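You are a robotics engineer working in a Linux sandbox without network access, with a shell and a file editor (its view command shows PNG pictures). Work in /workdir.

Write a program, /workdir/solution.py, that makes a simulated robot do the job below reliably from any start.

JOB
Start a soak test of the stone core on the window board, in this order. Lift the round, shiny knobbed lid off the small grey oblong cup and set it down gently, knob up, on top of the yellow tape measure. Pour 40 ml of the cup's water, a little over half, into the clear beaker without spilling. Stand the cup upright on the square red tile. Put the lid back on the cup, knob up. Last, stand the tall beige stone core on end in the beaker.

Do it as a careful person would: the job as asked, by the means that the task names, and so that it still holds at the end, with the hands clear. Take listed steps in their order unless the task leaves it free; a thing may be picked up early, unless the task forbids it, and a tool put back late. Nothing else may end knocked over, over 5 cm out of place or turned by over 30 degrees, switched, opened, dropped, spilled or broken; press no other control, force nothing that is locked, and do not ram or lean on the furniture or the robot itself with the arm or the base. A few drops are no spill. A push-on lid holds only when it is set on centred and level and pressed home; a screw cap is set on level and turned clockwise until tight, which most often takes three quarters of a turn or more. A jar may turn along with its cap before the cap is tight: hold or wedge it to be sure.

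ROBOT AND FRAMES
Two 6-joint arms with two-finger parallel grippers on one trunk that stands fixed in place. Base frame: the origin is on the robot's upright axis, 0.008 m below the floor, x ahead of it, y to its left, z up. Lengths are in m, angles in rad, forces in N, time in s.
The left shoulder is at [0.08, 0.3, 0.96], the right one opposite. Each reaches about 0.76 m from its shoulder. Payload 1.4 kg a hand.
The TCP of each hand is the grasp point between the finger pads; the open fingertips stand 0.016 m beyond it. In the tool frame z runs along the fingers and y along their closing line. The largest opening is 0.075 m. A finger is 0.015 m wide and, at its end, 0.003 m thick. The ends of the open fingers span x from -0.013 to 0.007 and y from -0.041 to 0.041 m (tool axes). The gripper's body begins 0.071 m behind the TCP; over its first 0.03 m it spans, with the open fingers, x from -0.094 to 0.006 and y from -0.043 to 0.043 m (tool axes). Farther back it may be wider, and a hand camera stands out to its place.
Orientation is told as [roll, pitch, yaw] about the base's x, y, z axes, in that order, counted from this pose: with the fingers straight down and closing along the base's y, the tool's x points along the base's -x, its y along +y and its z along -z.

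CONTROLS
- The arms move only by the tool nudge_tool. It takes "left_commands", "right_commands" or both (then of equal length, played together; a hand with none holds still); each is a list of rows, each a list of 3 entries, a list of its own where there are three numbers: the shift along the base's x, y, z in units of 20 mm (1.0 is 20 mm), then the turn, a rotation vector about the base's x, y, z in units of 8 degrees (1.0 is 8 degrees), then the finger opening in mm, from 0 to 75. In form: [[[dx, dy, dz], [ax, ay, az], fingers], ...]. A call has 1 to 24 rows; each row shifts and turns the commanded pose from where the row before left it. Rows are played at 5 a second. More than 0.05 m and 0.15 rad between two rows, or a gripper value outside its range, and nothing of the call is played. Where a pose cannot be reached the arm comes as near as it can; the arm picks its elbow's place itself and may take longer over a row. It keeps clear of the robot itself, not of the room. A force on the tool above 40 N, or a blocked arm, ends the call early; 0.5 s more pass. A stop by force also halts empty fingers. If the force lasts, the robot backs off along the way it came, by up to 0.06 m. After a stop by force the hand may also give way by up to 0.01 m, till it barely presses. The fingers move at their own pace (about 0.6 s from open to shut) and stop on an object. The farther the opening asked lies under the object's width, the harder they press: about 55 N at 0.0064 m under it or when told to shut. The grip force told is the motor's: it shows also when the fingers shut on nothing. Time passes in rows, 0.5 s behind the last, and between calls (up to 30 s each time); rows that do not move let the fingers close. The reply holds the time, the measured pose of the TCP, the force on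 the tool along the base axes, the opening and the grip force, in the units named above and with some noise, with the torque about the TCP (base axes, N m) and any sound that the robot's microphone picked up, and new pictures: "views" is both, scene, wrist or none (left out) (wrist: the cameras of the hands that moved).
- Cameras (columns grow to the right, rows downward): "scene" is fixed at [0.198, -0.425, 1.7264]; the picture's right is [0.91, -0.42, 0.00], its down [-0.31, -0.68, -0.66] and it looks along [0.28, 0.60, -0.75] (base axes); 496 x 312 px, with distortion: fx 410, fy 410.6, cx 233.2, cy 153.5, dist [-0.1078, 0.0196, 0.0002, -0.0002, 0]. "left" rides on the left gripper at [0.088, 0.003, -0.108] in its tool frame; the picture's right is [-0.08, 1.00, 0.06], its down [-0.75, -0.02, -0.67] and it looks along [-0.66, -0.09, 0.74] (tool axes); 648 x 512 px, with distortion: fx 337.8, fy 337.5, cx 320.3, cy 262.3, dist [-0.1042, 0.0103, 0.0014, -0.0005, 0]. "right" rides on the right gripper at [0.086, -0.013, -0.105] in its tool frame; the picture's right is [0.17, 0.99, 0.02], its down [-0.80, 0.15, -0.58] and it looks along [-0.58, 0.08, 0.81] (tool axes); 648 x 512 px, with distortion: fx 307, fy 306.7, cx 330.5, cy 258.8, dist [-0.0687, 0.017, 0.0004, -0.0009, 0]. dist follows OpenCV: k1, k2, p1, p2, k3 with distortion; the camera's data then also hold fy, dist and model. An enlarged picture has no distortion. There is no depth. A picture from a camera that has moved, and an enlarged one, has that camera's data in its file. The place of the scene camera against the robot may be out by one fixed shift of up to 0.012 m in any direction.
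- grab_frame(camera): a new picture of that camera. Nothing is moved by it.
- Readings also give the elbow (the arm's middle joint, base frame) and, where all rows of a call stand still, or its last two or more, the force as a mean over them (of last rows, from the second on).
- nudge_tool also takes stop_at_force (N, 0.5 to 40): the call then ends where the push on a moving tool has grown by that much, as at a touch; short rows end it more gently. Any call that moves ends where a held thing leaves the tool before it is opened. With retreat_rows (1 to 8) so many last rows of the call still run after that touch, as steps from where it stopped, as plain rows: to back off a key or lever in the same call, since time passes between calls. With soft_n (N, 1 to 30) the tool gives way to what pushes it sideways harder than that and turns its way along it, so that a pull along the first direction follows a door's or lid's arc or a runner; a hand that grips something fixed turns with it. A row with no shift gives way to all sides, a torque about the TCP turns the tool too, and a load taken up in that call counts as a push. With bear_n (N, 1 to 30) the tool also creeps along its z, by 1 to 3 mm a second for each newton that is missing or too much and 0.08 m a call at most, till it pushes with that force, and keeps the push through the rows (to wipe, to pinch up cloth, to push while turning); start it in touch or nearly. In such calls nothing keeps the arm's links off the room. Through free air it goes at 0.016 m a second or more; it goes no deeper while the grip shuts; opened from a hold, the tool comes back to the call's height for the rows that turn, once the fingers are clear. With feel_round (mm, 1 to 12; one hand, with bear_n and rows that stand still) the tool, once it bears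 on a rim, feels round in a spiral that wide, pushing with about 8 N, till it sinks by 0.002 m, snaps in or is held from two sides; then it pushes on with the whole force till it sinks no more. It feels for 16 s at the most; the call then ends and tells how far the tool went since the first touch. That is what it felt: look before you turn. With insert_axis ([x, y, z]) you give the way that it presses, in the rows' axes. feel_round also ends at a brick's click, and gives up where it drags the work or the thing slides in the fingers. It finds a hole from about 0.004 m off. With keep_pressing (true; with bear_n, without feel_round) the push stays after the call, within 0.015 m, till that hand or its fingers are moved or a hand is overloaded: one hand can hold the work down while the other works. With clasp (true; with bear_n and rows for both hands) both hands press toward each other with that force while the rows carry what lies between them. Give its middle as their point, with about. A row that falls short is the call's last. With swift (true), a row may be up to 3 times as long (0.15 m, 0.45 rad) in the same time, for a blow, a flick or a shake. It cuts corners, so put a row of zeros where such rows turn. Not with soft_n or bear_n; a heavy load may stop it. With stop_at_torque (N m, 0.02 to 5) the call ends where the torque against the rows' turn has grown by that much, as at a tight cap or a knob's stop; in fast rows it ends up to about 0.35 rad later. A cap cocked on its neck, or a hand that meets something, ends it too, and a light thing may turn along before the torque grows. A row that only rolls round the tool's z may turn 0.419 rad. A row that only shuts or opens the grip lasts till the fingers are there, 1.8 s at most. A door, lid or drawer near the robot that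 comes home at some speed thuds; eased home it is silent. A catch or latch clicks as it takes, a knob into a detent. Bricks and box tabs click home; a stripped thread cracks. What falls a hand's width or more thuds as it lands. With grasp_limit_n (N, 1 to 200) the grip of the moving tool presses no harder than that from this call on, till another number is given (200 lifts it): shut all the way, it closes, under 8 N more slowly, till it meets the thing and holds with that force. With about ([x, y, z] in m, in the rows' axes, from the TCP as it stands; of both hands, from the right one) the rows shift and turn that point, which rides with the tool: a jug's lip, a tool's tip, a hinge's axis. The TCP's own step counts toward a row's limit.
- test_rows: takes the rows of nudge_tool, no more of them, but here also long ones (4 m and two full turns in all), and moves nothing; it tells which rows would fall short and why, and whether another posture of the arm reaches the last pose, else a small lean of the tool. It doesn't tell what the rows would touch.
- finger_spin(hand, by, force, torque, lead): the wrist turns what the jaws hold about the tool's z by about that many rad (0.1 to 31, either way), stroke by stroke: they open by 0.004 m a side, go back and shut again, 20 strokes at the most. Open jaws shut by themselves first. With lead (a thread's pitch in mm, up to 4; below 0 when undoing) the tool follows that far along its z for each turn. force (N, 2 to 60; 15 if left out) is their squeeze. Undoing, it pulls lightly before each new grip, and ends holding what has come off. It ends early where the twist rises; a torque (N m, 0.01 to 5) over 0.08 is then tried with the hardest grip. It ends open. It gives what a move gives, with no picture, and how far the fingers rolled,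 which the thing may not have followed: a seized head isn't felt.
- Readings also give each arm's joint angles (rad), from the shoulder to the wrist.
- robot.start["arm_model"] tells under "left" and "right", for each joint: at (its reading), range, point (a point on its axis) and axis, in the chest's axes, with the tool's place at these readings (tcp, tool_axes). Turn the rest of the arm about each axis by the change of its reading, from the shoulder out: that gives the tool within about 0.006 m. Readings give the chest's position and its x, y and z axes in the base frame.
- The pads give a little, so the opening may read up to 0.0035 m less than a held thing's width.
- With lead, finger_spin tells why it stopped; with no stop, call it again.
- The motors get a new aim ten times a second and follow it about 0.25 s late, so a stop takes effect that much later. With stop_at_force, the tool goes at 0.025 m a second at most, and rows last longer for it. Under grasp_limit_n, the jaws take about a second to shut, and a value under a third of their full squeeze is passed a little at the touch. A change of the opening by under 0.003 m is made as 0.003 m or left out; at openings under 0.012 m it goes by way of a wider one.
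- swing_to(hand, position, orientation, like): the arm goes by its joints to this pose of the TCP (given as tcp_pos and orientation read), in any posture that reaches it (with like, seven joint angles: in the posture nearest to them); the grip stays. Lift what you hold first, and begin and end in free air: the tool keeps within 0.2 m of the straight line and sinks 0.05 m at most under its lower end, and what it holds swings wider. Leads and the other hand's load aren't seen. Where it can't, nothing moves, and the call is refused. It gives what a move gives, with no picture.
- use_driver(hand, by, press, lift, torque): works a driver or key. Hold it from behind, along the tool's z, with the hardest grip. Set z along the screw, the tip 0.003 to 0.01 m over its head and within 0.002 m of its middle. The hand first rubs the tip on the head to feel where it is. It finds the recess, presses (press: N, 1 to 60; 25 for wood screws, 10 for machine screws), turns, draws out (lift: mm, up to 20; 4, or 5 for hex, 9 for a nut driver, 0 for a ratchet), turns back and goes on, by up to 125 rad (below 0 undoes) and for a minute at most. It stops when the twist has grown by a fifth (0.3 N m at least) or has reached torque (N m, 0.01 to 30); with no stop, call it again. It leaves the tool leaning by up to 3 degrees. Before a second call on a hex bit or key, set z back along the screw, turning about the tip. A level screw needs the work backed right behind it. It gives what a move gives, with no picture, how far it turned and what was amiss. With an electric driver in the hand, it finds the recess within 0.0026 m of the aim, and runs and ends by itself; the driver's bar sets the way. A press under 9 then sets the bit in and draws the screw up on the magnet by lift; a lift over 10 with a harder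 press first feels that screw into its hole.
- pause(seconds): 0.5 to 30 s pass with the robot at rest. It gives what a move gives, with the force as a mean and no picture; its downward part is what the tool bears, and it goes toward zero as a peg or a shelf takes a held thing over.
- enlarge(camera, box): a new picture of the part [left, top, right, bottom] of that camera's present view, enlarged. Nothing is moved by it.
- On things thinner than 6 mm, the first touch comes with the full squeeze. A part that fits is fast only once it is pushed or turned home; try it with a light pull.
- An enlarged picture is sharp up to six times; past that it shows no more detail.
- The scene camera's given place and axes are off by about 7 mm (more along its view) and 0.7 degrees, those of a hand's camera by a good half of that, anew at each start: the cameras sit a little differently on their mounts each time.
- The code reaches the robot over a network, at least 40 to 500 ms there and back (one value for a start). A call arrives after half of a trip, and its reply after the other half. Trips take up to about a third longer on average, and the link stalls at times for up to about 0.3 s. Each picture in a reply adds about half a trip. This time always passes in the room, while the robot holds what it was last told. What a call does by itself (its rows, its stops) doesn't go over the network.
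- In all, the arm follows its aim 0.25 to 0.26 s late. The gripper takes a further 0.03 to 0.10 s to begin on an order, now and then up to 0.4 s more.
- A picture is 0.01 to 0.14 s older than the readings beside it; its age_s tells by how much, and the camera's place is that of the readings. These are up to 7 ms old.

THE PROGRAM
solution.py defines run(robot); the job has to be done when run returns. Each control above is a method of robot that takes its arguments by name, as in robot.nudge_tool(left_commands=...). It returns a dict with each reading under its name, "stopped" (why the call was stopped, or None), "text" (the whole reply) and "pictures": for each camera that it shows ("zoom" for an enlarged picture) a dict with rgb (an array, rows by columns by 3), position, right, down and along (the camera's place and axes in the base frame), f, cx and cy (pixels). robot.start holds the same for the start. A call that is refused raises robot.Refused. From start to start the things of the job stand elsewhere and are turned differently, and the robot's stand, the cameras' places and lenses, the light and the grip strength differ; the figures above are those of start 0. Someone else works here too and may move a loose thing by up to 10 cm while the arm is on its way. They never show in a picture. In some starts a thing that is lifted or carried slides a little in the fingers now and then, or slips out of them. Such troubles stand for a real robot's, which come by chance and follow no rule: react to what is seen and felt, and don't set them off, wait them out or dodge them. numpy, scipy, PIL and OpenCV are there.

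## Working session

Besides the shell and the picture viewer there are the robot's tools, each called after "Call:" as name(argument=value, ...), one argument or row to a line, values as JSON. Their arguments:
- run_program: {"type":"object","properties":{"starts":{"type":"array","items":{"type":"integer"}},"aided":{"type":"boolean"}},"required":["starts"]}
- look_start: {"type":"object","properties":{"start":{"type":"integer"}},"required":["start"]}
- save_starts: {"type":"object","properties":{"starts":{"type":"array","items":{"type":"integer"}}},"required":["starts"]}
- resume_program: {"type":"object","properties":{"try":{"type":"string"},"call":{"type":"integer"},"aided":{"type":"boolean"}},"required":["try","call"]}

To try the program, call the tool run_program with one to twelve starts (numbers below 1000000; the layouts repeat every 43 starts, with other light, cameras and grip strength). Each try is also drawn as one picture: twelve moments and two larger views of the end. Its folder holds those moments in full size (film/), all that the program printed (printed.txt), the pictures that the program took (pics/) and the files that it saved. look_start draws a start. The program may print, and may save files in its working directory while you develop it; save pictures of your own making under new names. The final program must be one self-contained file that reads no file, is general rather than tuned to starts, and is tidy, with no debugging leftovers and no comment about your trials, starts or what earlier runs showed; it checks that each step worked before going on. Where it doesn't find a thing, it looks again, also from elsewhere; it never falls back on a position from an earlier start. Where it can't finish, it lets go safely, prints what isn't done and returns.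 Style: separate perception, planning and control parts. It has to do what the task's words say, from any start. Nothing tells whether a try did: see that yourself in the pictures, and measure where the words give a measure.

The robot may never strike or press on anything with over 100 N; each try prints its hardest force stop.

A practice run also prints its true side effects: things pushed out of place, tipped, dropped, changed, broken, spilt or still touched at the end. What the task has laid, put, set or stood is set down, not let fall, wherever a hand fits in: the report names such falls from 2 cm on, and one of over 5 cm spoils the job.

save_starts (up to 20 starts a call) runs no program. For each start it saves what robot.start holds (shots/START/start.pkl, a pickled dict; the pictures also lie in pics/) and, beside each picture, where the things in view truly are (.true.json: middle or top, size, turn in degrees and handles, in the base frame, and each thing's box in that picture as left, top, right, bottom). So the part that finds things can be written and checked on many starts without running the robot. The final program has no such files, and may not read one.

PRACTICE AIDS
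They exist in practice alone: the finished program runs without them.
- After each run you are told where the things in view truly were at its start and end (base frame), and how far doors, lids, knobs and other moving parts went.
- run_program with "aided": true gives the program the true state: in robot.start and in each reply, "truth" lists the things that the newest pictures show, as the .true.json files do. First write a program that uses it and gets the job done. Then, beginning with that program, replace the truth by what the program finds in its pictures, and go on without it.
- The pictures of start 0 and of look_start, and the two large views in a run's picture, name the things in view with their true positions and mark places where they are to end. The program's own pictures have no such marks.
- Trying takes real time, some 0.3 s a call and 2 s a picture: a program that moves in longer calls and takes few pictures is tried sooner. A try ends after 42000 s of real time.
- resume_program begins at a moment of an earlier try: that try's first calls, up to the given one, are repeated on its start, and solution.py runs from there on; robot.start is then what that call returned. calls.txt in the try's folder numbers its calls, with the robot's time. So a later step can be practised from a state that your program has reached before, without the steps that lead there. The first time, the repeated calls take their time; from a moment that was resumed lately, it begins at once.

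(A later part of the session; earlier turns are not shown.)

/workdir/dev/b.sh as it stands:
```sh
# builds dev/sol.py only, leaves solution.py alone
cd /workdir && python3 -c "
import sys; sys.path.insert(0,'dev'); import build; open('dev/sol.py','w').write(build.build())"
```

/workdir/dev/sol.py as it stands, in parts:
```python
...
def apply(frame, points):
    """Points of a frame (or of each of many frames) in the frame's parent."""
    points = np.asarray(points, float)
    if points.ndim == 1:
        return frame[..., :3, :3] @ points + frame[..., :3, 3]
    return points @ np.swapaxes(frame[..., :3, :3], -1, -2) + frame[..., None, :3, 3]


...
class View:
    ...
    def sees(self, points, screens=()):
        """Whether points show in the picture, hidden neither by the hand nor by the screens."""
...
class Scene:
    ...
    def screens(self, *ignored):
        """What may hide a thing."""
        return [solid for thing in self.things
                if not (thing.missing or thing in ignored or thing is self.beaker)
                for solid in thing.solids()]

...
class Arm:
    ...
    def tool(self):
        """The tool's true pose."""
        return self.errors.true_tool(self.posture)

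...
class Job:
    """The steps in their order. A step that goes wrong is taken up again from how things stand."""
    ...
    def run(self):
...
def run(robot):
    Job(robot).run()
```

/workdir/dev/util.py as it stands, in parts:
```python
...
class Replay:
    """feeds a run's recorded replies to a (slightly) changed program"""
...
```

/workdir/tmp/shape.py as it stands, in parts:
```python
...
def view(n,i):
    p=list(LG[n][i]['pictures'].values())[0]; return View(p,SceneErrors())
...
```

View /workdir/tmp/a.png

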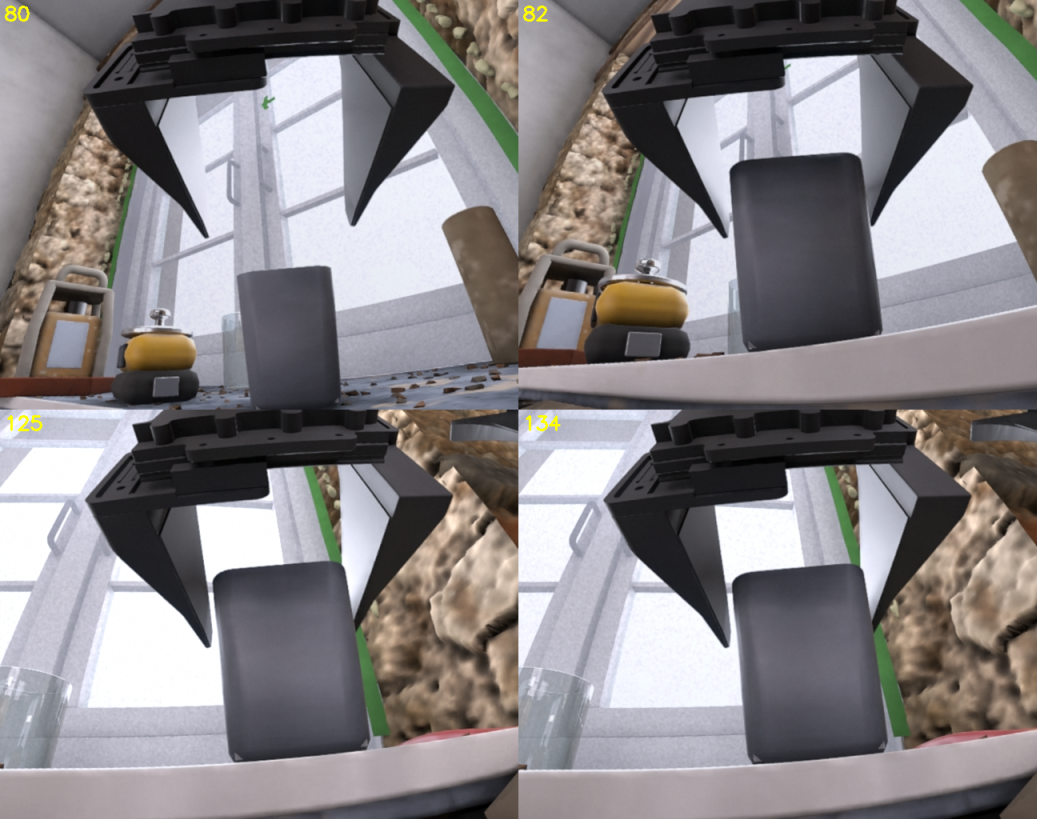

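```bash
cd /workdir; sed -n '/^class Solid/,$p' src/10_geometry.py; sed -n '/^class View/,/^class EdgeProbe/p' src/30_views.py; grep -n "screens" src/*.py | grep -v "^src/30"
```

```text
class Solid:
    """The convex hull of some points, as an obstacle to hands and to sight."""

    def __init__(self, points):
        planes = ConvexHull(points).equations
        planes = planes[np.unique(planes.round(3), axis=0, return_index=True)[1]]
        self.normals = planes[:, :3].astype(np.float32)
        self.offsets = planes[:, 3:].astype(np.float32)
        self.bounds = points.min(0), points.max(0)

    def _heights(self, points):
        return self.normals @ points.reshape(-1, 3).astype(np.float32).T + self.offsets

    def distance(self, points, far=0.04):
        """How far points lie outside at least, up to a limit; negative inside."""
        near = ((points > self.bounds[0] - far) & (points < self.bounds[1] + far)).all(-1)
        result = np.full(near.shape, far)
        result[near] = np.minimum(self._heights(points[near]).max(0), far)
        return result

    def hides(self, eye, points):
        """Whether the solid lies between the eye and each of the points."""
        near, far = self._heights(np.broadcast_to(eye, points.shape)), self._heights(points)
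        crossing = near / np.where(near == far, 1e-9, near - far)
        enters = np.where(near >= far, crossing, 0).max(0, initial=0)
        leaves = np.where(near < far, crossing, 1).min(0, initial=1)
        return (enters < leaves).reshape(points.shape[:-1])
class View:
    """A picture from a hand's camera, with what is known of that hand."""

    def __init__(self, picture, errors, posture):
        self.rgb = picture["rgb"]
        self.lens = Lens(picture)
        self.given = camera_pose(picture)
        self.errors, self.posture = errors, posture
        self.place()

    def place(self):
        """Work out the true poses of the camera and its tool from the errors known by now."""
        self.pose, self.tool = self.errors.correct(self.given, self.posture)

    def carried_to(self, tool):
        """The view, as if its tool had this pose."""
        view = copy(self)
        view.pose, view.tool = tool @ inv(self.tool) @ self.pose, tool
        return view

    @property
    def eye(self):
        return self.pose[:3, 3]

    def scale(self, point):
        """Pixels to the metre at a point."""
        return self.lens.focal[0] / norm(point - self.eye)

    @cached_property
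    def tones(self):
        """The picture's smoothed logarithm, in which contrasts don't depend on the light."""
        return cv2.GaussianBlur(np.log(self.rgb.astype(np.float32) + 20), (0, 0), 0.7)

    def normals(self, points, tangents):
        """The directions in the picture that lie across edges, to their left."""
        along = self.project(points + 1e-4 * tangents) - self.project(points)
        return along[..., ::-1] * [1, -1] / (norm(along, axis=-1, keepdims=True) + 1e-12)

    def project(self, points):
        return self.lens.pixels((points - self.eye) @ self.pose[:3, :3])

    def cast(self, rays, height):
        """Where lines of sight meet a level plane."""
        rays = rays @ self.pose[:3, :3].T
        return self.eye + rays * ((self.eye[2] - height) / np.maximum(-rays[..., 2:], 1e-3))

    def sees(self, points, screens=()):
        """Whether points show in the picture, hidden neither by the hand nor by the screens."""
        seen, into_tool = self.lens.frames(self.project(points)), inv(self.tool)
        for solid in screens:
            seen[seen] = ~solid.hides(self.eye, points[seen])
        for solid in hand_solids(round(self.posture.opening, 3)):
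            seen[seen] = ~solid.hides(apply(into_tool, self.eye), apply(into_tool, points[seen]))
        return seen


def sample(image, pixels):
    """An image's values at a two-dimensional array of pixels."""
    return cv2.remap(image, pixels.astype(np.float32), None, cv2.INTER_LINEAR,
                     borderMode=cv2.BORDER_REPLICATE)


class EdgeProbe:
src/35_board.py:26:    def draw(self, view, image, height, screens=()):
src/35_board.py:30:        seen = np.float32(steep & view.sees(points, screens))
src/35_board.py:60:    def of(cls, view, height, screens=()):
src/35_board.py:61:        tones, seen = FINE.draw(view, view.tones.mean(2), height, screens)
src/35_board.py:214:    def align(self, view, screens, reach=10):
src/35_board.py:217:        cells = self.pattern.match(Pattern.of(view, self.height, screens), reach)
src/40_finding.py:33:def spot_round(shape, view, places, screens, count):
src/40_finding.py:42:        scores = (found * view.sees(points, screens)).sum(1)
src/40_finding.py:115:    def screens(self, *ignored):
src/40_finding.py:170:            fitter.screens += self.beaker.solids()
src/40_finding.py:178:            fits += map(fitter.fit, spot_round(CORE, views[0], places, fitter.screens, 6))
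src/40_finding.py:189:        self.board.align(view, self.screens())
src/40_finding.py:220:        return OutlineFitter(thing.shape.outline, views, freedoms, self.screens(thing))
src/75_hand.py:68:        for solid in self.scene.screens(thing, self.held, self.scene.lid):
src/90_job.py:76:            self.scene.board.align(view, self.scene.screens())
src/90_job.py:175:            screens = self.scene.screens()
src/90_job.py:176:            if not any(self.scene.board.align(view, screens, 80) for view in views):
src/90_job.py:179:                self.scene.board.align(view, screens, reach)
```

```bash
cd /workdir && for f in runs/0[1-3]*_start*/trace.txt; do if [ $(stat -c %s $f) -lt 300000 ] && [ $((10#${f:5:3})) -ge 16 ]; then grep -H -A1 -E "H:lid [0-9]+/[0-9]+ \[[^]]*\]\[[^]]*\] H:lid" $f | sed -E 's/ [+.?][a-z]+ [0-9]+\/[0-9]+ \[[^]]*\]//g; s/vs truth.* lid/lid/; s/runs.//; s/.trace.txt//' | grep -v '^--' | paste - - | sed -E 's/\t[^ ]+ [0-9]+s\] +/ /' | cut -c1-200; fi; done
```

```text
016_start12:[27 53s]    look H:lid 92/67 [-0.   0.4 -0.9][ 0.5 -0.8 -0.6] H:lid 100/18 [ 1.6 -0.   1. ][-0.4  0.9 -0.1] H:lid 100/14 [-0.8  0.   6.5][0.6 0.6 1.3] H:lid 100/22 [ 2.4 -0.4  4.5][ 0.9  4
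016_start12:[29 56s]    look H:lid 92/68 [-0.2  0.4 -0.7][ 0.4 -0.9 -0.6] H:lid 100/20 [ 1.9  0.8 -5.1][-1.8  1.8 -1.8] H:lid 100/32 [ 0.1 -0.5  2.8][-0.2  0.7 -0.5] H:lid 100/32 [-2.8 -0.5  9.1][-0.3
016_start29:[91 137s]    look H:lid 99/74 [-2.  -0.5  0.9][ 0.4 -1.4 -0.1] H:lid 100/9 [-0.8 -0.   2.4][-0.1  1.3  0.6] H:lid 100/26 [ 2.1  0.4 -7.1][-0.7  2.   0.7] H:lid 100/16 [ 4.8 -0.3 -8.4][ 0.2
016_start29:[93 140s]    look H:lid 98/62 [-2.3 -0.2  1.8][ 0.  -1.1  0.1] H:lid 97/50 [-0.7  0.1  0.3][ 0.2  1.2 -0.2] H:lid 98/56 [ 1.1  0.7 -3.7][-0.5 -0.   0.4] H:lid 98/62 [-2.3 -0.2  1.8][ 0.  -
016_start29:[95 146s]    look H:lid 98/77 [-1.7 -0.8  0.5][ 0.2 -0.9  0.1] H:lid 100/26 [ 0.4 -0.1 -2. ][0.  0.4 0.8] H:lid 98/80 [  9.7  -0.8 -13.2][-0.3 -1.  -0.4] H:lid 100/18 [-6.2 -0.4 15.8][ 1.5
016_start29:[98 152s]    look H:lid 98/63 [-0.1  0.1 -0.2][-0.1 -0.3  0.2] H:lid 98/62 [ 7.6  0.1 -9. ][ 1.  -0.3  1.2] H:lid 98/45 [  7.1   0.4 -13.9][-0.3 -0.8  0.1] H:lid 98/63 [-0.1  0.1 -0.2][-0.
016_start5:[28 45s]    look H:lid 92/71 [-0.1 -0.4  0.2][0.4 0.  0.5] H:lid 93/68 [-4.  -0.4  8.1][ 0. -4.  0.] H:lid 92/66 [-0.2 -0.4 -4.2][0.5 4.1 0.6] H:lid 92/70 [ 2.7 -0.4 -2.5][-0.5 -4.1 -0.7] H
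016_start5:[33 54s]    look H:lid 91/70 [-0.4 -0.5  0.6][ 0.2 -0.4  0.5] H:lid 92/69 [ 7.  -0.4 -9.5][ 0.2 -0.4  0.7] H:lid 91/68 [ 4.5 -0.4 -9. ][-0.5 -4.4 -0.3] H:lid 91/70 [-0.4 -0.5  0.6][ 0.2 -0.
016_start6:[28 56s]    look H:lid 97/60 [-0.5 -0.1  0. ][-1.2 -0.8 -1.4] H:lid 100/6 [ 0.1  0.7 -2.9][-0.4 -7.6  1.6] H:lid 100/24 [-0.3 -0.6  0.7][ 1.1 -2.8  3.1] H:lid 100/29 [-2.7  0.8  2.9][-0.5 -
016_start6:[30 58s]    look H:lid 98/63 [-1.1  0.2  1.1][-0.5 -0.8 -0.9] H:lid 97/62 [  7.3   0.2 -13.4][ 1.  -0.9  0.1] H:lid 100/28 [ 0.8  0.2 -0.5][ 0.4 -1.1  0.4] H:lid 100/24 [ 1.5 -1.1 -3.3][ 1.
016_start6:[32 63s]    look H:lid 98/40 [-3.5 -0.6  3.6][ 0.4 -3.5 -0.5] H:lid 100/14 [-4.8 -1.5 13. ][-0.4 -2.9 -1.1] H:lid 100/12 [ 3.7 -0.6 -1.5][ 0.3  7.  -1. ] H:lid 100/25 [ 7.8 -1.7 -7.5][1.5 6
016_start6:[35 68s]    look H:lid 98/64 [ 0.2 -0.1 -0.9][ 0.2 -1.  -0.6] H:lid 100/14 [ 0.6  1.2 -6.4][-0.5 -2.   0.7] H:lid 100/13 [-1.5  0.2  0.3][-0.7  5.3  1.1] H:lid 100/22 [-3.9  0.9  3.9][-0.3 
016_start6:[38 74s]    look H:lid 98/51 [-0.3  0.2  0.2][ 0.1 -0.8 -0.3] H:lid 96/44 [-3.8 -0.6 -8.3][-0.2 -0.8  0. ] H:lid 98/45 [ -5.1   0.3 -18.8][ 0.8 -4.7  0.2] H:lid 100/12 [10.2 -0.5 -5.6][ 0.2
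016_start6:[40 78s]    look H:lid 98/66 [ 0.5 -0.5 -1.1][ 0.4 -0.3 -0.7] H:lid 98/68 [ 1.6 -0.6 -1.9][ 0.5  3.3 -0.8] H:lid 95/38 [ 0.1  0.6 -0.3][ 1.1  2.4 -1.6] H:lid 98/58 [ 4.7 -0.6 -6.5][ 0.5  3.
016_start6:[42 82s]    look H:lid 96/55 [ 2.3  0.2 -0.7][0.4 7.2 1.4] H:lid 96/50 [-6.8  0.4 10. ][-0.4  1.4 -0.2] H:lid 97/40 [  8.9   0.1 -16.1][-0.2  6.2 -1.7] H:lid 97/35 [-0.9  1.  -6.2][ 0.3 -2.
016_start6:[44 86s]    look H:lid 96/52 [ 0.7 -0.2 -1.4][ 0.1 -0.1  0.3] H:lid 100/8 [-0.4  0.4 -1.5][-0.2  1.5  0.1] H:lid 100/13 [ 0.6 -0.5 11.3][ 0.1 -3.  -0.1] H:lid 100/18 [-0.9 -1.5 14.2][ 0.7 -
016_start6:[47 92s]    look H:lid 96/61 [-0.2 -0.7  0.2][ 0.4  0.4 -0.3] H:lid 100/21 [-3.  -2.1  7.6][ 1.3 -1.6 -1.7] H:lid 100/9 [-1.2  0.7  5.1][-0.8 -0.  -0.2] H:lid 100/5 [ 0.1 -0.   2.1][-0.  -0
016_start6:[52 102s]    look H:lid 95/69 [ 0.4 -0.1 -0.4][ 0.2  1.1 -1.1] H:lid 100/9 [ 4.9  0.1 -7.9][ 0.1  3.6 -2.3] H:lid 100/16 [-7.8 -0.2 -5.7][ 0.4 -0.2 -0.2] H:lid 100/15 [-1.8 -1.  -9.3][ 1.7 
016_start6:[54 106s]    look H:lid 95/45 [-0.1  0.1 -0. ][-0.1 -0.1  0.1] H:lid 100/3 [0.8 0.6 0.8][-0.5 -1.4 -1.3] H:lid 100/3 [-2.7  0.4  3. ][-0.3 -2.8  0.9] H:lid 100/5 [ 1.   1.1 -5.8][-1.6  0.8 
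016_start6:[57 112s]    look H:lid 95/57 [-0.3 -0.9  0.3][ 0.5  0.5 -0.1] H:lid 100/18 [-0.7 -0.8  2. ][-0.3  4.9 -0.7] H:lid 100/5 [0.2 0.  1.2][-0.1 -0.2  0.2] H:lid 100/10 [  4.4  -0.7 -10.1][1.1 0
016_start6:[60 118s]    look H:lid 95/57 [ 1.4 -0.6 -2.2][ 0.4  1.  -0.7] H:lid 97/55 [ 5.8  0.2 -8.8][-0.1  1.2 -1.1] H:lid 97/58 [  4.   -0.3 -15.1][ 1.3  0.  -1.3] H:lid 100/2 [ 3.2  0.2 -9.1][-0.6
016_start6:[62 122s]    look H:lid 96/59 [-0.3  0.1  1. ][-0.1  1.4 -0.8] H:lid 98/24 [-8.7  0.2 -7.8][-0.4 -0.8  0.5] H:lid 98/39 [-7.9  0.1  4.5][ 0.1 -4.1 -1.6] H:lid 98/8 [-12.5   0.3  -1.9][-0.7 
016_start6:[64 127s]    look H:lid 96/57 [ 0.3 -0.2 -0.8][-0.3 -0.1 -0. ] H:lid 100/13 [-1.  -1.   9.7][-0.2  0.6  0.5] H:lid 100/10 [-2.4  0.   5.3][-0.1 -0.6  1.1] H:lid 100/10 [ 0.4 -0.4 -2.7][ 0.2
016_start6:[67 133s]    look H:lid 96/59 [-0.  -0.8 -0.1][ 0.5  0.6 -0.4] H:lid 100/20 [-1.8 -1.   3.6][-0.1  3.4 -1.3] H:lid 100/20 [-0.9  0.3  3.9][-0.2 -0.2 -0.1] H:lid 100/13 [ 0.4 -1.  -3. ][ 0.1
016_start6:[70 140s]    look H:lid 95/54 [ 2.  -0.2 -3.6][ 0.1  0.2 -0.1] H:lid 96/54 [  5.2   0.2 -17.2][-0.1  4.9 -0.1] H:lid 100/9 [-1.8 -1.1  7.3][ 0.3 -1.2 -1.8] H:lid 100/21 [ 0.2 -0.5  0.7][ 0.
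016_start6:[72 144s]    look H:lid 95/63 [ 0.6 -0.5 -0.8][ 0.4  0.8 -1. ] H:lid 99/46 [-5.9 -0.6  8.8][ 0.4 -1.2 -2.2] H:lid 99/60 [ 3.1 -0.4 -4.3][ 0.8  3.9 -1.6] H:lid 99/62 [ 4.6 -0.6 -8.3][-0.4  0
016_start6:[75 150s]    look H:lid 96/54 [-0.  -0.9  0.2][ 0.9  0.9 -0.3] H:lid 100/8 [-0.9  1.3  3.2][-0.7 -0.4 -0.1] H:lid 100/11 [  6.    0.4 -14.9][-0.2 -0.1 -0.1] H:lid 100/14 [-3.5 -0.9  6.3][ 0
016_start6:[78 157s]    look H:lid 96/64 [ 2.  -0.  -3.1][ 0.6  0.5 -0. ] H:lid 98/37 [-5.3  0.1 -6.8][ 0.6 -3.5 -1.5] H:lid 100/4 [-6.8 -0.9 12.7][ 0.3 -0.6 -0.5] H:lid 100/20 [ 0.4 -0.4  0.6][ 0.4 -
016_start6:[80 161s]    look H:lid 96/45 [ 0.7 -0.6 -1.6][ 0.5 -0.2  0.1] H:lid 97/37 [ 2.4  0.3 -3.9][ 0.3 -3.2 -1.6] H:lid 100/10 [ 0.5 -0.2 -3.2][0.2 1.  0.6] H:lid 100/13 [ 0.7  0.4 -4.8][-0.2 -2.
016_start6:[83 166s]    look H:lid 96/56 [-0.  -0.9  0.2][ 0.9  0.9 -0.3] H:lid 100/9 [-0.4 -0.2  2.8][ 0.7 -0.2  0.3] H:lid 100/17 [ 1.2 -1.  -2.3][0.4 6.9 0.3] H:lid 100/3 [ 1.4  0.4 -2.6][-0.2 -0.1
016_start6:[86 172s]    look H:lid 95/51 [-0.  -1.4  0.5][ 0.7  1.2 -0.5] H:lid 98/22 [-4.5  1.1  2.1][ 0.5  0.1 -0.4] H:lid 98/20 [-3.5  1.2 -0.5][0.3 0.2 0.2] H:lid 100/27 [-2.   0.7  0.3][-0.8  3.5
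016_start6:[88 176s]    look H:lid 96/53 [ 1.3 -0.3 -2.4][ 0.2 -0.1 -0. ] H:lid 100/7 [ 1.7  1.1 -5.9][-0.9 -2.2  1. ] H:lid 100/3 [  4.6   0.9 -10.2][-0.5  3.9  1.3] H:lid 100/6 [ 4.3  0.8 -9.3][-0.5
016_start6:[91 182s]    look H:lid 96/60 [ 0.  -0.8 -0.1][ 0.5  0.5 -0.5] H:lid 100/12 [  6.1   0.4 -15.6][-0.1 -0.1 -0.1] H:lid 100/19 [ 3.   0.5 -8.1][-0.2 -0.1 -0.1] H:lid 100/4 [ 0.8 -0.2 -1.1][ 0
016_start6:[94 189s]    look H:lid 96/63 [ 1.5 -0.  -2.4][ 0.2  0.4 -0.3] H:lid 96/28 [-7.7 -0.4 10.8][ 0.6  2.3 -0.6] H:lid 98/49 [-0.9 -0.   1. ][-0.2 -3.7 -2.3] H:lid 96/51 [  4.9   0.2 -16.8][-0. 
016_start6:[96 192s]    look H:lid 96/59 [ 0.3 -0.1 -0.5][ 0.  -0.1  0.1] H:lid 100/7 [-0.2  0.1  3.2][-0.1  0.7 -0.3] H:lid 100/14 [ 1.3 -2.1  7.2][ 1.2  4.1 -1.1] H:lid 100/17 [ 2.  -0.1 -6.9][-0.6 
016_start6:[99 198s]    look H:lid 96/61 [ 0.  -0.7 -0.1][ 0.5  0.4 -0.6] H:lid 100/8 [-0.7  0.1  3.5][-0.1 -0.2  0.2] H:lid 100/10 [0.1 0.1 1.5][-0.1 -0.3  0.2] H:lid 100/24 [-3.  -1.2  7.9][ 0.   4.
016_start9:[33 51s]    look H:lid 92/75 [-0.5  0.1 -0.5][-0.  -0.3  0.1] H:lid 91/77 [  7.4   0.1 -14.2][-0.   3.7  0.1] H:lid 92/76 [  7.    0.1 -10.5][-0.7 -0.3 -0.9] H:lid 91/77 [-3.1  0.1  6.2][ 0
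017_start1:[31 58s]    look H:lid 91/71 [-0.5  0.3 -0.4][-0.3 -0.3  0.4] H:lid 90/73 [-0.5  0.3 -0.4][-0.4 -0.3  0.1] lid [ 5  5 -2] tilt 0.4/1
017_start1:[119 203s]    look H:lid 91/74 [ 0.  -0.   0.3][-0.  -0.9 -0. ] H:lid 91/74 [0.  0.  0.4][ 0.2 -0.9  0.1] lid [ 6  5 -1] tilt 0.5/0
017_start10:[27 53s]    look H:lid 93/68 [-0.9  0.1  0.2][ 0.2 -0.3 -0.1] H:lid 91/72 [-0.8  0.2  0.1][ 0.2 -0.2 -0. ] lid [-4  0  1] tilt 0.1/0
017_start10:[89 158s]    look H:lid 89/68 [-0.6 -0.2 -0.1][ 0.5 -0.8 -0.1] H:lid 91/72 [-0.6 -0.2 -0.1][ 1.  -0.9  1. ] lid [-1  1  1] tilt 0.5/0
017_start6:[122 213s]    look H:lid 92/72 [-0.6 -0.1  1.8][ 0.2 -0.8  0.1] H:lid 91/75 [-0.6 -0.1  1.8][-0.1 -0.7 -0.2] lid [14  3 -2] tilt 0.8/1
020_start57:[35 60s]    look H:lid 90/70 [-0.5  0.3  0.6][-0.1 -0.2 -0.1] H:lid 90/71 [-0.5  0.3  0.5][ 0.6 -0.2  1. ] lid [15 -4 -2] tilt 0.3/0
020_start57:[87 138s]    look H:lid 90/73 [-0.4  0.3  0.4][ 0.2 -0.2 -0.1] H:lid 90/74 [-0.5  0.3  0.4][ 0.1 -0.3 -0.1] lid [15 -5 -1] tilt 0.6/1
021_start28:[29 57s]    look H:lid 99/77 [-1.   0.5  1.4][-0.4  0.6  0.6] H:lid 99/77 [-1.2  0.6  1.9][-0.7  0.5  0.4] lid [ 3 -4 -1] tilt 0.3/0
021_start28:[31 60s]    look H:lid 99/72 [-1.3  0.7  2. ][-0.4  0.5  0.6] H:lid 99/75 [-1.3  0.7  2.1][-0.5  0.4  0.6] lid [ 2 -4 -2] tilt 0.5/0
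021_start31:[30 60s]    look H:lid 94/75 [-1.  -0.   0.9][-0.  -0.8 -0.2] H:lid 92/77 [-0.8 -0.1  0.6][ 0.1 -0.8  0.2] lid [-2  6  2] tilt 0.9/1
021_start62:[29 50s]    look H:lid 92/74 [-0.4 -0.3  1. ][-0.1 -0.3 -1. ] H:lid 92/74 [-0.5 -0.2  1. ][-0.3 -0.4 -1.3] lid [-17 -10   5] tilt 0.4/0
023_start112:[27 48s]    look H:lid 92/73 [-0.3 -0.3  0.1][ 0.5 -0.1  0.1] H:lid 94/74 [-0.3 -0.3  0.1][ 0.4 -0.1 -0.1] lid [-13  -1   2] tilt 0.7/0
023_start97:[31 54s]    look H:lid 100/76 [-0.9 -0.1  1.3][-0.1 -1.1 -0.1] H:lid 100/78 [-0.9 -0.1  1.2][-0.5 -1.  -0.6] lid [-2 -2  2] tilt 0.5/0
024_start103:[33 58s]    look H:lid 93/70 [-1.4  0.3  1.3][ 0.2 -0.9 -0.3] H:lid 93/75 [-1.3  0.3  1.1][ 0.2 -0.8 -0.4] lid [ 8 -4 -3] tilt 0.2/0
024_start103:[36 62s]    look H:lid 93/72 [-1.4  0.3  1.3][ 0.2 -0.7 -0.3] H:lid 93/73 [-1.5  0.3  1.4][ 0.2 -0.7 -0.3] lid [ 9 -4 -4] tilt 0.5/1
024_start115:[134 224s]    look H:lid 99/54 [-1.2 -0.2  0.6][ 0.2 -0.8 -0.3] H:lid 96/50 [-4.7  0.2  8. ][ 0.  15.3 -0.6] lid [ 4 -5 -2] tilt 0.3/0
024_start137:[32 56s]    look H:lid 93/65 [-0.5  0.4 -0.7][ 0.  -0.5 -0. ] H:lid 92/66 [-0.4  0.4 -0.7][ 0.1 -0.5  0. ] lid [ 9  3 -1] tilt 0.9/1
024_start137:[35 60s]    look H:lid 92/69 [-0.6  0.4 -0.4][ 0.2 -0.5  0.2] H:lid 92/71 [-0.6  0.4 -0.4][ 0.2 -0.5  0. ] lid [ 8  2 -1] tilt 0.1/0
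024_start137:[119 184s]    look H:lid 89/58 [ 0.2  0.3 -1.2][ 0.1 -0.1 -0.1] H:lid 92/62 [ 0.   0.4 -0.8][ 0.2 -0.1  0.4] lid [ 8  3 -2] tilt 0.1/0
024_start98:[29 53s]    look H:lid 98/76 [-0.2  0.3  0.2][ 0.3 -0.7 -0.2] H:lid 98/76 [-0.2  0.3  0.2][ 0.3 -0.7 -0.2] lid [22  5 -4] tilt 0.4/1
025_start181:[32 52s]    look H:lid 91/72 [-0.5  0.1 -0.4][-0.1 -0.3 -0.8] H:lid 92/74 [-0.5  0.1 -0.3][-0.6 -0.3 -1.4] lid [ 0  3 -1] tilt 0.2/1
025_start199:[85 140s]    look H:lid 90/65 [-0.   0.  -0.2][-0.2 -0.9  0.2] H:lid 90/69 [ 0.1  0.  -0.3][ 0.6 -0.6  1.2] lid [-6 -3 -1] tilt 0.1/0
026_start172:[36 58s]    look H:lid 91/72 [-1.1  0.6 -0.3][ 0.1 -0.3 -0.2] H:lid 89/76 [-1.2  0.6 -0.2][-0.9 -0.3 -1.5] lid [10 -2 -4] tilt 0.1/0
026_start178:[34 62s]    look H:lid 97/58 [-0.5  0.5 -1.6][ 0.3 -0.3 -0.4] H:lid 98/60 [-5.9 -0.9  5.3][ 0.1 -4.1 -0.6] lid [14  4 -4] tilt 0.5/1
026_start179:[31 58s]    look H:lid 93/65 [-0.4  0.   0.4][-0.  -0.6 -0. ] H:lid 93/68 [-0.4  0.   0.5][-0.1 -0.6 -0. ] lid [ 5  0 -1] tilt 0.3/0
026_start179:[33 61s]    look H:lid 93/68 [-0.4  0.   0.5][ 0.1 -0.6  0.2] H:lid 93/71 [-0.4 -0.   0.5][-0.  -0.7  0. ] lid [ 6 -1  0] tilt 0.1/0
026_start179:[35 65s]    look H:lid 93/74 [-0.4  0.1  0.3][-0.2 -0.9 -0.2] H:lid 93/83 [-0.4  0.1  0.3][-0.7 -0.9 -0.7] lid [ 5 -1  0] tilt 0.3/0
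026_start182:[60 106s]    look H:lid 91/66 [-0.6 -0.2  1.3][ 0.4 -0.6 -0.2] H:lid 90/68 [-0.5 -0.2  1.2][ 0.3 -0.5 -0.2] lid [-4 -1  3] tilt 0.4/0
026_start182:[116 181s]    look H:lid 90/72 [-0.6 -0.2  0.6][-0.1 -0.5 -0.2] H:lid 90/74 [-0.7 -0.2  0.7][ 0.8 -0.6  1.4] lid [-4 -1  3] tilt 0.4/0
026_start183:[29 51s]    look H:lid 100/75 [-0.4 -0.2  0.3][-0.  -1.   0.1] H:lid 100/75 [-0.4 -0.2  0.3][-0.  -1.   0.1] lid [-3 -3  1] tilt 0.3/0
026_start183:[33 57s]    look H:lid 100/65 [-0.6 -0.4  0.2][-0.  -0.6 -0.3] H:lid 97/73 [-0.8 -0.5  0.6][ 0.3 -0.8  0.1] lid [-2 -3  2] tilt 0.7/1
026_start183:[36 61s]    look H:lid 100/69 [-0.6 -0.2  0.3][ 0.2 -0.8 -0.1] H:lid 100/72 [-0.6 -0.2  0.4][ 0.7 -0.8  0.5] lid [-3 -2  1] tilt 0.3/0
026_start183:[125 186s]    look H:lid 100/68 [-0.7 -0.   0.4][-0.  -0.4  0.1] H:lid 97/76 [-0.9  0.   0.8][-0.1 -0.5 -0. ] lid [-4 -2  2] tilt 0.6/1
027_start182:[30 49s]    look H:lid 91/72 [-0.8 -0.2  1.1][ 0.2 -0.5  0. ] H:lid 89/72 [-0.8 -0.2  1.1][ 1.  -0.5  1.5] lid [-4  0  4] tilt 0.7/1
027_start182:[112 158s]    look H:lid 89/71 [-0.6 -0.2  1. ][ 0.4 -0.6  0.1] H:lid 90/71 [-0.5 -0.2  0.9][ 0.4 -0.5 -0.1] lid [-2  0  5] tilt 0.4/0
027_start184:[32 67s]    look H:lid 98/70 [-0.7  0.6  1.2][-0.2 -1.3 -0.6] H:lid 98/70 [-0.7  0.6  1.2][-0.2 -1.3 -0.6] lid [22  5 -4] tilt 0.3/0
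027_start186:[35 57s]    look H:lid 89/73 [-0.5  0.2  1. ][ 0.  -0.8 -0.2] H:lid 89/73 [-0.4  0.3  0.9][-0.8 -0.7 -1.3] lid [16 -5 -1] tilt 0.5/1
027_start186:[81 115s]    look H:lid 89/68 [-0.4 -0.   0.2][ 0.3 -1.  -0.4] H:lid 89/70 [-0.4  0.   0.1][ 0.4 -1.  -0.3] lid [15 -5 -2] tilt 0.3/0
027_start186:[94 131s]    look H:lid 89/71 [-0.5  0.1  0.8][ 0.2 -1.  -0. ] H:lid 89/71 [-0.5  0.1  0.8][ 0.2 -1.  -0. ] lid [15 -5 -1] tilt 0.2/0
028_start192:[31 53s]    look H:lid 90/74 [-0.7 -0.1  0.6][ 0.1 -1.  -0.2] H:lid 90/76 [-0.7 -0.1  0.6][ 0.2 -1.  -0.2] lid [ 8 -6 -1] tilt 0.2/0
028_start198:[27 46s]    look H:lid 95/70 [-1.  -0.1  0.5][ 0.2 -0.4 -0.4] H:lid 94/73 [-1.  -0.   0.6][ 1.4 -0.4  1.4] lid [-15  -1   3] tilt 0.3/0
028_start198:[29 48s]    look H:lid 95/65 [-1.1 -0.   0.8][ 0.2 -0.5 -0.3] H:lid 93/69 [-1.2 -0.   0.9][ 0.2 -0.6 -0.2] lid [-15   0   2] tilt 0.6/0
029_start200:[36 62s]    look H:lid 99/71 [-1.9 -0.9  1.3][ 0.4 -1.5 -0.1] H:lid 100/76 [-2.4 -0.7  1.9][ 0.3 -1.8 -0.1] lid [ 3 -4 -1] tilt 0.6/1
029_start200:[119 175s]    look H:lid 100/73 [-1.2 -0.6 -0.1][ 0.4 -1.1 -0.1] H:lid 100/78 [-1.9 -0.5  0.9][ 0.3 -1.4 -0.1] lid [ 5 -3 -1] tilt 1.2/1
029_start215:[29 52s]    look H:lid 90/71 [-0.4  0.1  0.2][ 0.2 -0.4 -0.3] H:lid 89/73 [-0.5  0.2  0.2][-0.1 -0.4 -0.7] lid [10 -2 -3] tilt 0.6/1
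029_start215:[36 63s]    look H:lid 90/70 [-0.7  0.   0.5][ 0.  -0.8 -0.2] H:lid 92/70 [-0.7  0.   0.5][ 0.1 -0.8 -0.1] lid [10 -2 -4] tilt 0.0/0
029_start215:[113 182s]    look H:lid 90/74 [-0.2 -0.  -0.3][ 0.2 -0.9 -0. ] H:lid 89/75 [-0.2 -0.  -0.3][ 0.1 -0.8 -0.1] lid [11 -3 -4] tilt 0.5/0
030_start243:[31 54s]    look H:lid 98/72 [-1.2 -0.1  0.7][ 0.2 -0.2 -0.2] H:lid 98/74 [-1.2 -0.1  0.7][ 0.4 -0.2 -0.1] lid [ 3 -4 -1] tilt 0.3/0
030_start243:[117 178s]    look H:lid 98/70 [-0.6 -0.1  0.1][ 0.2 -1.4 -0.4] H:lid 98/74 [-0.7 -0.1  0.3][ 0.2 -1.5 -0.5] lid [ 5 -6  0] tilt 0.7/1
030_start243:[119 180s]    look H:lid 98/63 [-1.  -0.3  0.6][ 0.2 -1.6 -0.4] H:lid 98/69 [-1.2 -0.2  1. ][ 0.2 -1.7 -0.4] lid [ 5 -5  0] tilt 0.1/0
030_start243:[121 185s]    look H:lid 97/67 [-0.9  0.1  1.2][-0.2 -0.7  0.2] H:lid 98/73 [-1.2  0.   1.7][-0.6 -1.  -0. ] lid [ 5 -4  0] tilt 0.7/1
030_start244:[97 154s]    look H:lid 99/78 [-1.1 -0.4  1. ][ 0.4 -0.9  0.1] H:lid 98/79 [-1.1 -0.4  1. ][ 0.3 -0.9  0.1] lid [ 5 -7 -2] tilt 0.3/0
030_start244:[102 164s]    look H:lid 99/74 [-0.8 -0.5  0. ][ 0.2 -0.7  0. ] H:lid 100/74 [-0.9 -0.4  0.3][ 0.1 -0.7 -0.1] lid [ 7 -7 -2] tilt 0.5/0
030_start264:[33 64s]    look H:lid 97/57 [-0.1  0.2 -0.6][ 0.1  0.3 -0.6] H:lid 97/57 [-0.9  0.5  0.9][ 0.   0.4 -0.5] lid [14  4 -4] tilt 0.4/1
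030_start264:[122 201s]    look H:lid 95/68 [-0.1  0.2 -0.1][ 0.1 -0.5  0. ] H:lid 94/72 [-0.1  0.2 -0.1][-0.  -0.5 -0.2] lid [13  4 -3] tilt 0.7/0
035_start125:[38 62s]    look H:lid 98/67 [-1.9 -0.3  2.1][0.1 0.2 0.2] H:lid 98/68 [-2.5 -0.4  3.1][0.1 0.2 0.2] lid [-9 -6  4] tilt 0.1/0
035_start125:[40 64s]    look H:lid 97/62 [-1.2 -0.3  1.3][-0.4  0.8 -0.1] H:lid 98/68 [-2.8 -0.4  3.5][0.1 0.1 0.3] lid [-10  -5   5] tilt 0.1/0
035_start125:[120 171s]    look H:lid 97/45 [-0.3 -0.1  1.6][-0.1 -5.6 -0.7] H:lid 96/39 [-23.3  -1.4  30.9][  0.8 -14.   -2.5] lid [-6 -8  5] tilt 0.4/0
035_start168:[39 65s]    look H:lid 97/49 [-1.1  0.4  0. ][-0.2 -0.7  0.2] H:lid 97/70 [-1.2  0.5 -0. ][-0.3 -1.1  0.2] lid [-7 -8  3] tilt 0.2/0
035_start168:[41 67s]    look H:lid 99/47 [-0.2  0.  -1.5][-0.2 -0.7  0.4] H:lid 95/68 [-2.4  1.6  3.4][-0.7  0.3  1.5] lid [-7 -8  4] tilt 0.2/0
035_start168:[43 71s]    look H:lid 97/57 [-2.  -0.7  1.6][-0.6 -0.8 -0.3] H:lid 97/59 [-3.7 -1.4  4.4][ 1.  -0.7  0.7] lid [-7 -5  2] tilt 0.9/1
035_start168:[46 75s]    look H:lid 97/60 [-2.7 -0.9  2.8][-0.5 -0.9 -0.4] H:lid 97/61 [-3.6 -1.   4.2][ 0.6 -0.7  0.3] lid [-6 -6  3] tilt 0.8/1
035_start168:[126 180s]    look H:lid 100/37 [-5.7  0.3 -7.5][-0.1 -5.1  0.2] H:lid 100/54 [-10.5  -0.1  17.8][-1.3 -9.3 -0.4] lid [-4 -8  2] tilt 0.2/0
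035_start29:[99 155s]    look H:lid 98/58 [-1.6 -0.   1.2][ 0.1 -0.8 -0.5] H:lid 98/63 [-1.6  0.7  2.9][-1.5  1.  -0.6] lid [ 3 -7 -1] tilt 0.4/0
035_start29:[101 158s]    look H:lid 98/59 [-1.7  0.1  1.3][ 0.2 -0.9 -0.3] H:lid 98/64 [-3.8  0.9  4.9][-0.8 -1.7 -1. ] lid [ 3 -6 -2] tilt 0.4/0
035_start29:[106 168s]    look H:lid 99/60 [-2.1  0.   2. ][ 0.1 -1.1 -0.1] H:lid 98/65 [-2.   0.1  2. ][-0.1 -0.8  0.1] lid [ 5 -6 -2] tilt 0.1/0
035_start3:[38 59s]    look H:lid 94/74 [-0.1  0.3 -0.4][ 0.2 -0.5 -0. ] H:lid 93/75 [ 0.   0.2 -0.7][-0.1 -0.3 -0.6] lid [-11  -4   1] tilt 0.2/0
035_start39:[125 182s]    look H:lid 99/55 [ 0.3 -0.2  1.8][ 0.4 -9.1 -0.6] H:lid 100/66 [-3.8 -0.5  7.2][  0.  -11.1  -0.7] lid [-3 -8  4] tilt 0.2/0
035_start82:[38 68s]    look H:lid 99/62 [-0.5 -0.1  0.3][ 0.1 -1.1 -0.1] H:lid 98/69 [-0.3  0.  -0. ][ 0.5 -1.   0.1] lid [-6 -8  5] tilt 0.2/0
035_start82:[42 74s]    look H:lid 99/65 [ 0.1 -0.1 -0.3][-0.2 -0.6 -0.1] H:lid 96/66 [-1.8 -1.2  4.3][0.4 7.9 0.3] lid [-6 -6  5] tilt 0.2/0
035_start82:[45 79s]    look H:lid 98/60 [ 0.2  0.  -0.5][ 0.1 -0.6 -0.1] H:lid 95/65 [-2.7 -1.2  5.7][0.5 6.3 0.4] lid [-6 -6  5] tilt 0.5/1
035_start82:[117 184s]    look H:lid 96/56 [-2.1 -0.3  2.8][0.1 0.8 0.2] H:lid 96/59 [-2.3 -0.2  3. ][0.4 0.9 0.3] lid [-2 -9  4] tilt 0.7/1
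035_start82:[119 187s]    look H:lid 97/56 [-2.2 -0.1  2.9][-0.   0.7  0.2] H:lid 96/70 [-3.1 -0.3  7.2][-0.1 -2.   0. ] lid [-3 -9  4] tilt 0.2/0
035_start82:[124 195s]    look H:lid 95/18 [-4.5  0.2  4.3][  0.1 -13.9  -1.3] H:lid 97/46 [-9.3 -1.9 11.9][  2.  -13.2  -1.3] lid [-2 -8  2] tilt 0.3/0
036_start211:[39 79s]    look H:lid 97/68 [-0.1 -0.3 -2.2][-0.4  0.1  0.9] H:lid 97/72 [-1.1 -0.7 -0.4][-0.3 -0.   1.1] lid [-7 -7  4] tilt 0.4/0
036_start211:[41 82s]    look H:lid 98/67 [-0.2 -0.3 -1.9][-0.3  0.1  0.8] H:lid 96/69 [ 1.6  0.1 -1.8][-0.5  9.  -0.1] lid [-6 -8  4] tilt 0.3/0
036_start211:[43 86s]    look H:lid 98/55 [-4.2 -1.5  5.9][-0.6 -1.2 -0.3] H:lid 97/60 [-2.7 -1.2  3.3][ 0.3 -0.3  0.1] lid [-6 -6  4] tilt 0.4/1
036_start211:[127 236s]    look H:lid 100/15 [-1.6 -0.2 12. ][ 0.8 -5.8 -0.3] H:lid 100/34 [-2.4 -0.4 13.4][ 0.1 -5.6 -0.5] lid [-5 -9  3] tilt 0.5/0
036_start254:[40 76s]    look H:lid 100/70 [ 1.9  0.1 -1.5][-0.4  7.3  0.2] H:lid 97/72 [ 1.3 -0.  -0.5][-0.3  7.5  0.4] lid [-7 -6  6] tilt 0.4/1
036_start254:[42 78s]    look H:lid 98/69 [-2.  -0.3  2.1][-0.5 -0.8  1.4] H:lid 96/72 [ 1.4 -0.2 -0.7][1.1 7.4 1. ] lid [-8 -6  6] tilt 0.7/0
036_start254:[44 83s]    look H:lid 98/51 [-1.1 -0.1  1.5][-0.   0.4  0.3] H:lid 96/68 [-2.1 -0.7  6.2][0.8 8.1 0.7] lid [-7 -5  7] tilt 0.5/1
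036_start254:[47 88s]    look H:lid 100/53 [ 0.2  0.3 -0.9][-0.3  0.4  0.5] H:lid 98/54 [-3.8 -1.4  5.7][ 0.5 -1.3  1.9] lid [-7 -5  7] tilt 0.2/1
036_start254:[181 319s]    look H:lid 100/30 [-6.8  0.3 15.6][-0.  -7.5 -0.5] H:lid 100/34 [-7.5  0.3 16.8][-0.6 -7.4 -0.8] lid [-4 -9  5] tilt 0.3/0
036_start297:[193 339s]    look H:lid 97/53 [-2.3  0.6  4.7][-0.2 -0.7  0.7] H:lid 100/66 [-10.4   0.4  15.8][-0.3 -4.4  0.7] lid [-6 -8  3] tilt 5.0/5
036_start297:[196 344s]    look H:lid 97/46 [-3.5 -0.   2.3][-1.  -6.  -0.5] H:lid 98/59 [-14.2   0.4  20.9][ 0.6 -8.3  0.4] lid [18 -7 10] tilt 7.6/1
036_start307:[37 64s]    look H:lid 100/56 [ 0.9 -0.1 -2.4][ 0.1 -0.2 -0.2] H:lid 95/74 [-4.9  0.1  8.9][-0.4  7.5 -0.2] lid [16  3 -3] tilt 0.2/0
036_start329:[30 55s]    look H:lid 97/56 [-1.5  0.1  0.8][-0.2  0.4  0.4] H:lid 95/82 [-1.4  0.5  2.4][-1.6  5.9  0.2] lid [ 7 -6 -1] tilt 6.0/0
036_start329:[117 200s]    look H:lid 96/25 [-6.1 -1.2 -4.8][0.1 1.3 0.2] H:lid 100/80 [19.1  0.8 13.1][-0.3  1.4 -0.4] lid [ 8 -4 -1] tilt 1.2/0
036_start329:[131 217s]    look H:lid 100/71 [-0.3 -0.2 -0.6][ 0.1 -1.  -0.1] H:lid 100/74 [-0.7 -0.2  0.1][ 0.4 -1.1 -0. ] lid [ 5 -5  0] tilt 0.1/0
036_start329:[135 225s]    look H:lid 100/56 [-1.2  0.1  0.9][-0.2 -1.1  0.2] H:lid 100/59 [-1.3 -0.1  1.1][-0.7 -1.3 -0.1] lid [ 7 -3  0] tilt 0.8/1
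036_start329:[138 229s]    look H:lid 100/63 [ 0.2 -0.1 -0.6][ 0.1 -0.   0.2] H:lid 100/65 [-0.3 -0.5  0.4][-0.2  0.   0.2] lid [ 8 -3 -2] tilt 0.5/1
036_start340:[137 214s]    look H:lid 98/53 [-1.3  0.2  1.1][-0.  -2.8 -0.1] H:lid 97/68 [-3.1 -0.5  8.9][-0.2 -6.8 -0.4] lid [-6 -8  5] tilt 0.4/1
```

```bash
cd /workdir; bash dev/b.sh; cat > tmp/s2.py <<'E'
import sys; sys.path.insert(0,'/workdir/dev')
from util import *
import sol,io,contextlib
from sol import *
for n,s in eval(sys.argv[1]):
    R=Replay(n,s); job=Job(R); out=[]; keep=[]
    orig=getattr(sol,'_o',sol.seat); sol._o=orig
    def seat2(view,thing,grip):
        S=job.scene.screens(thing); F=view.tool@grip
        p=apply(F,thing.shape.skin); q=apply(F,thing.shape.corners)
        a=view.sees(p,S).sum()/view.sees(p).sum(); b=view.sees(q,S).sum()/view.sees(q).sum()
        if min(a,b)<1: out.append('%d:%s %.2f/%.2f'%(R.n,thing.name,a,b))
        return orig(view,thing,grip)
    sol.seat=seat2
    try:
        with contextlib.redirect_stdout(io.StringIO()): job.run()
    except (StopIteration,AssertionError,RuntimeError) as e: out.append('end %d'%R.n)
    print(n,s,*out,flush=True)
E
export OMP_NUM_THREADS=1; (python3 tmp/s2.py "[(36,211),(36,297),(36,307),(35,3)]" > tmp/o1.txt 2>&1 &) ; python3 tmp/s2.py "[(36,254),(36,340),(36,324),(36,329)]"; sleep 20; cat tmp/o1.txt
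```

```text
36 254 181:lid 1.00/0.97
36 340 137:lid 1.00/0.97
36 324
36 329
36 211 127:lid 1.00/0.99
36 297 167:cup 0.97/0.79 196:lid 0.69/0.88
36 307
```

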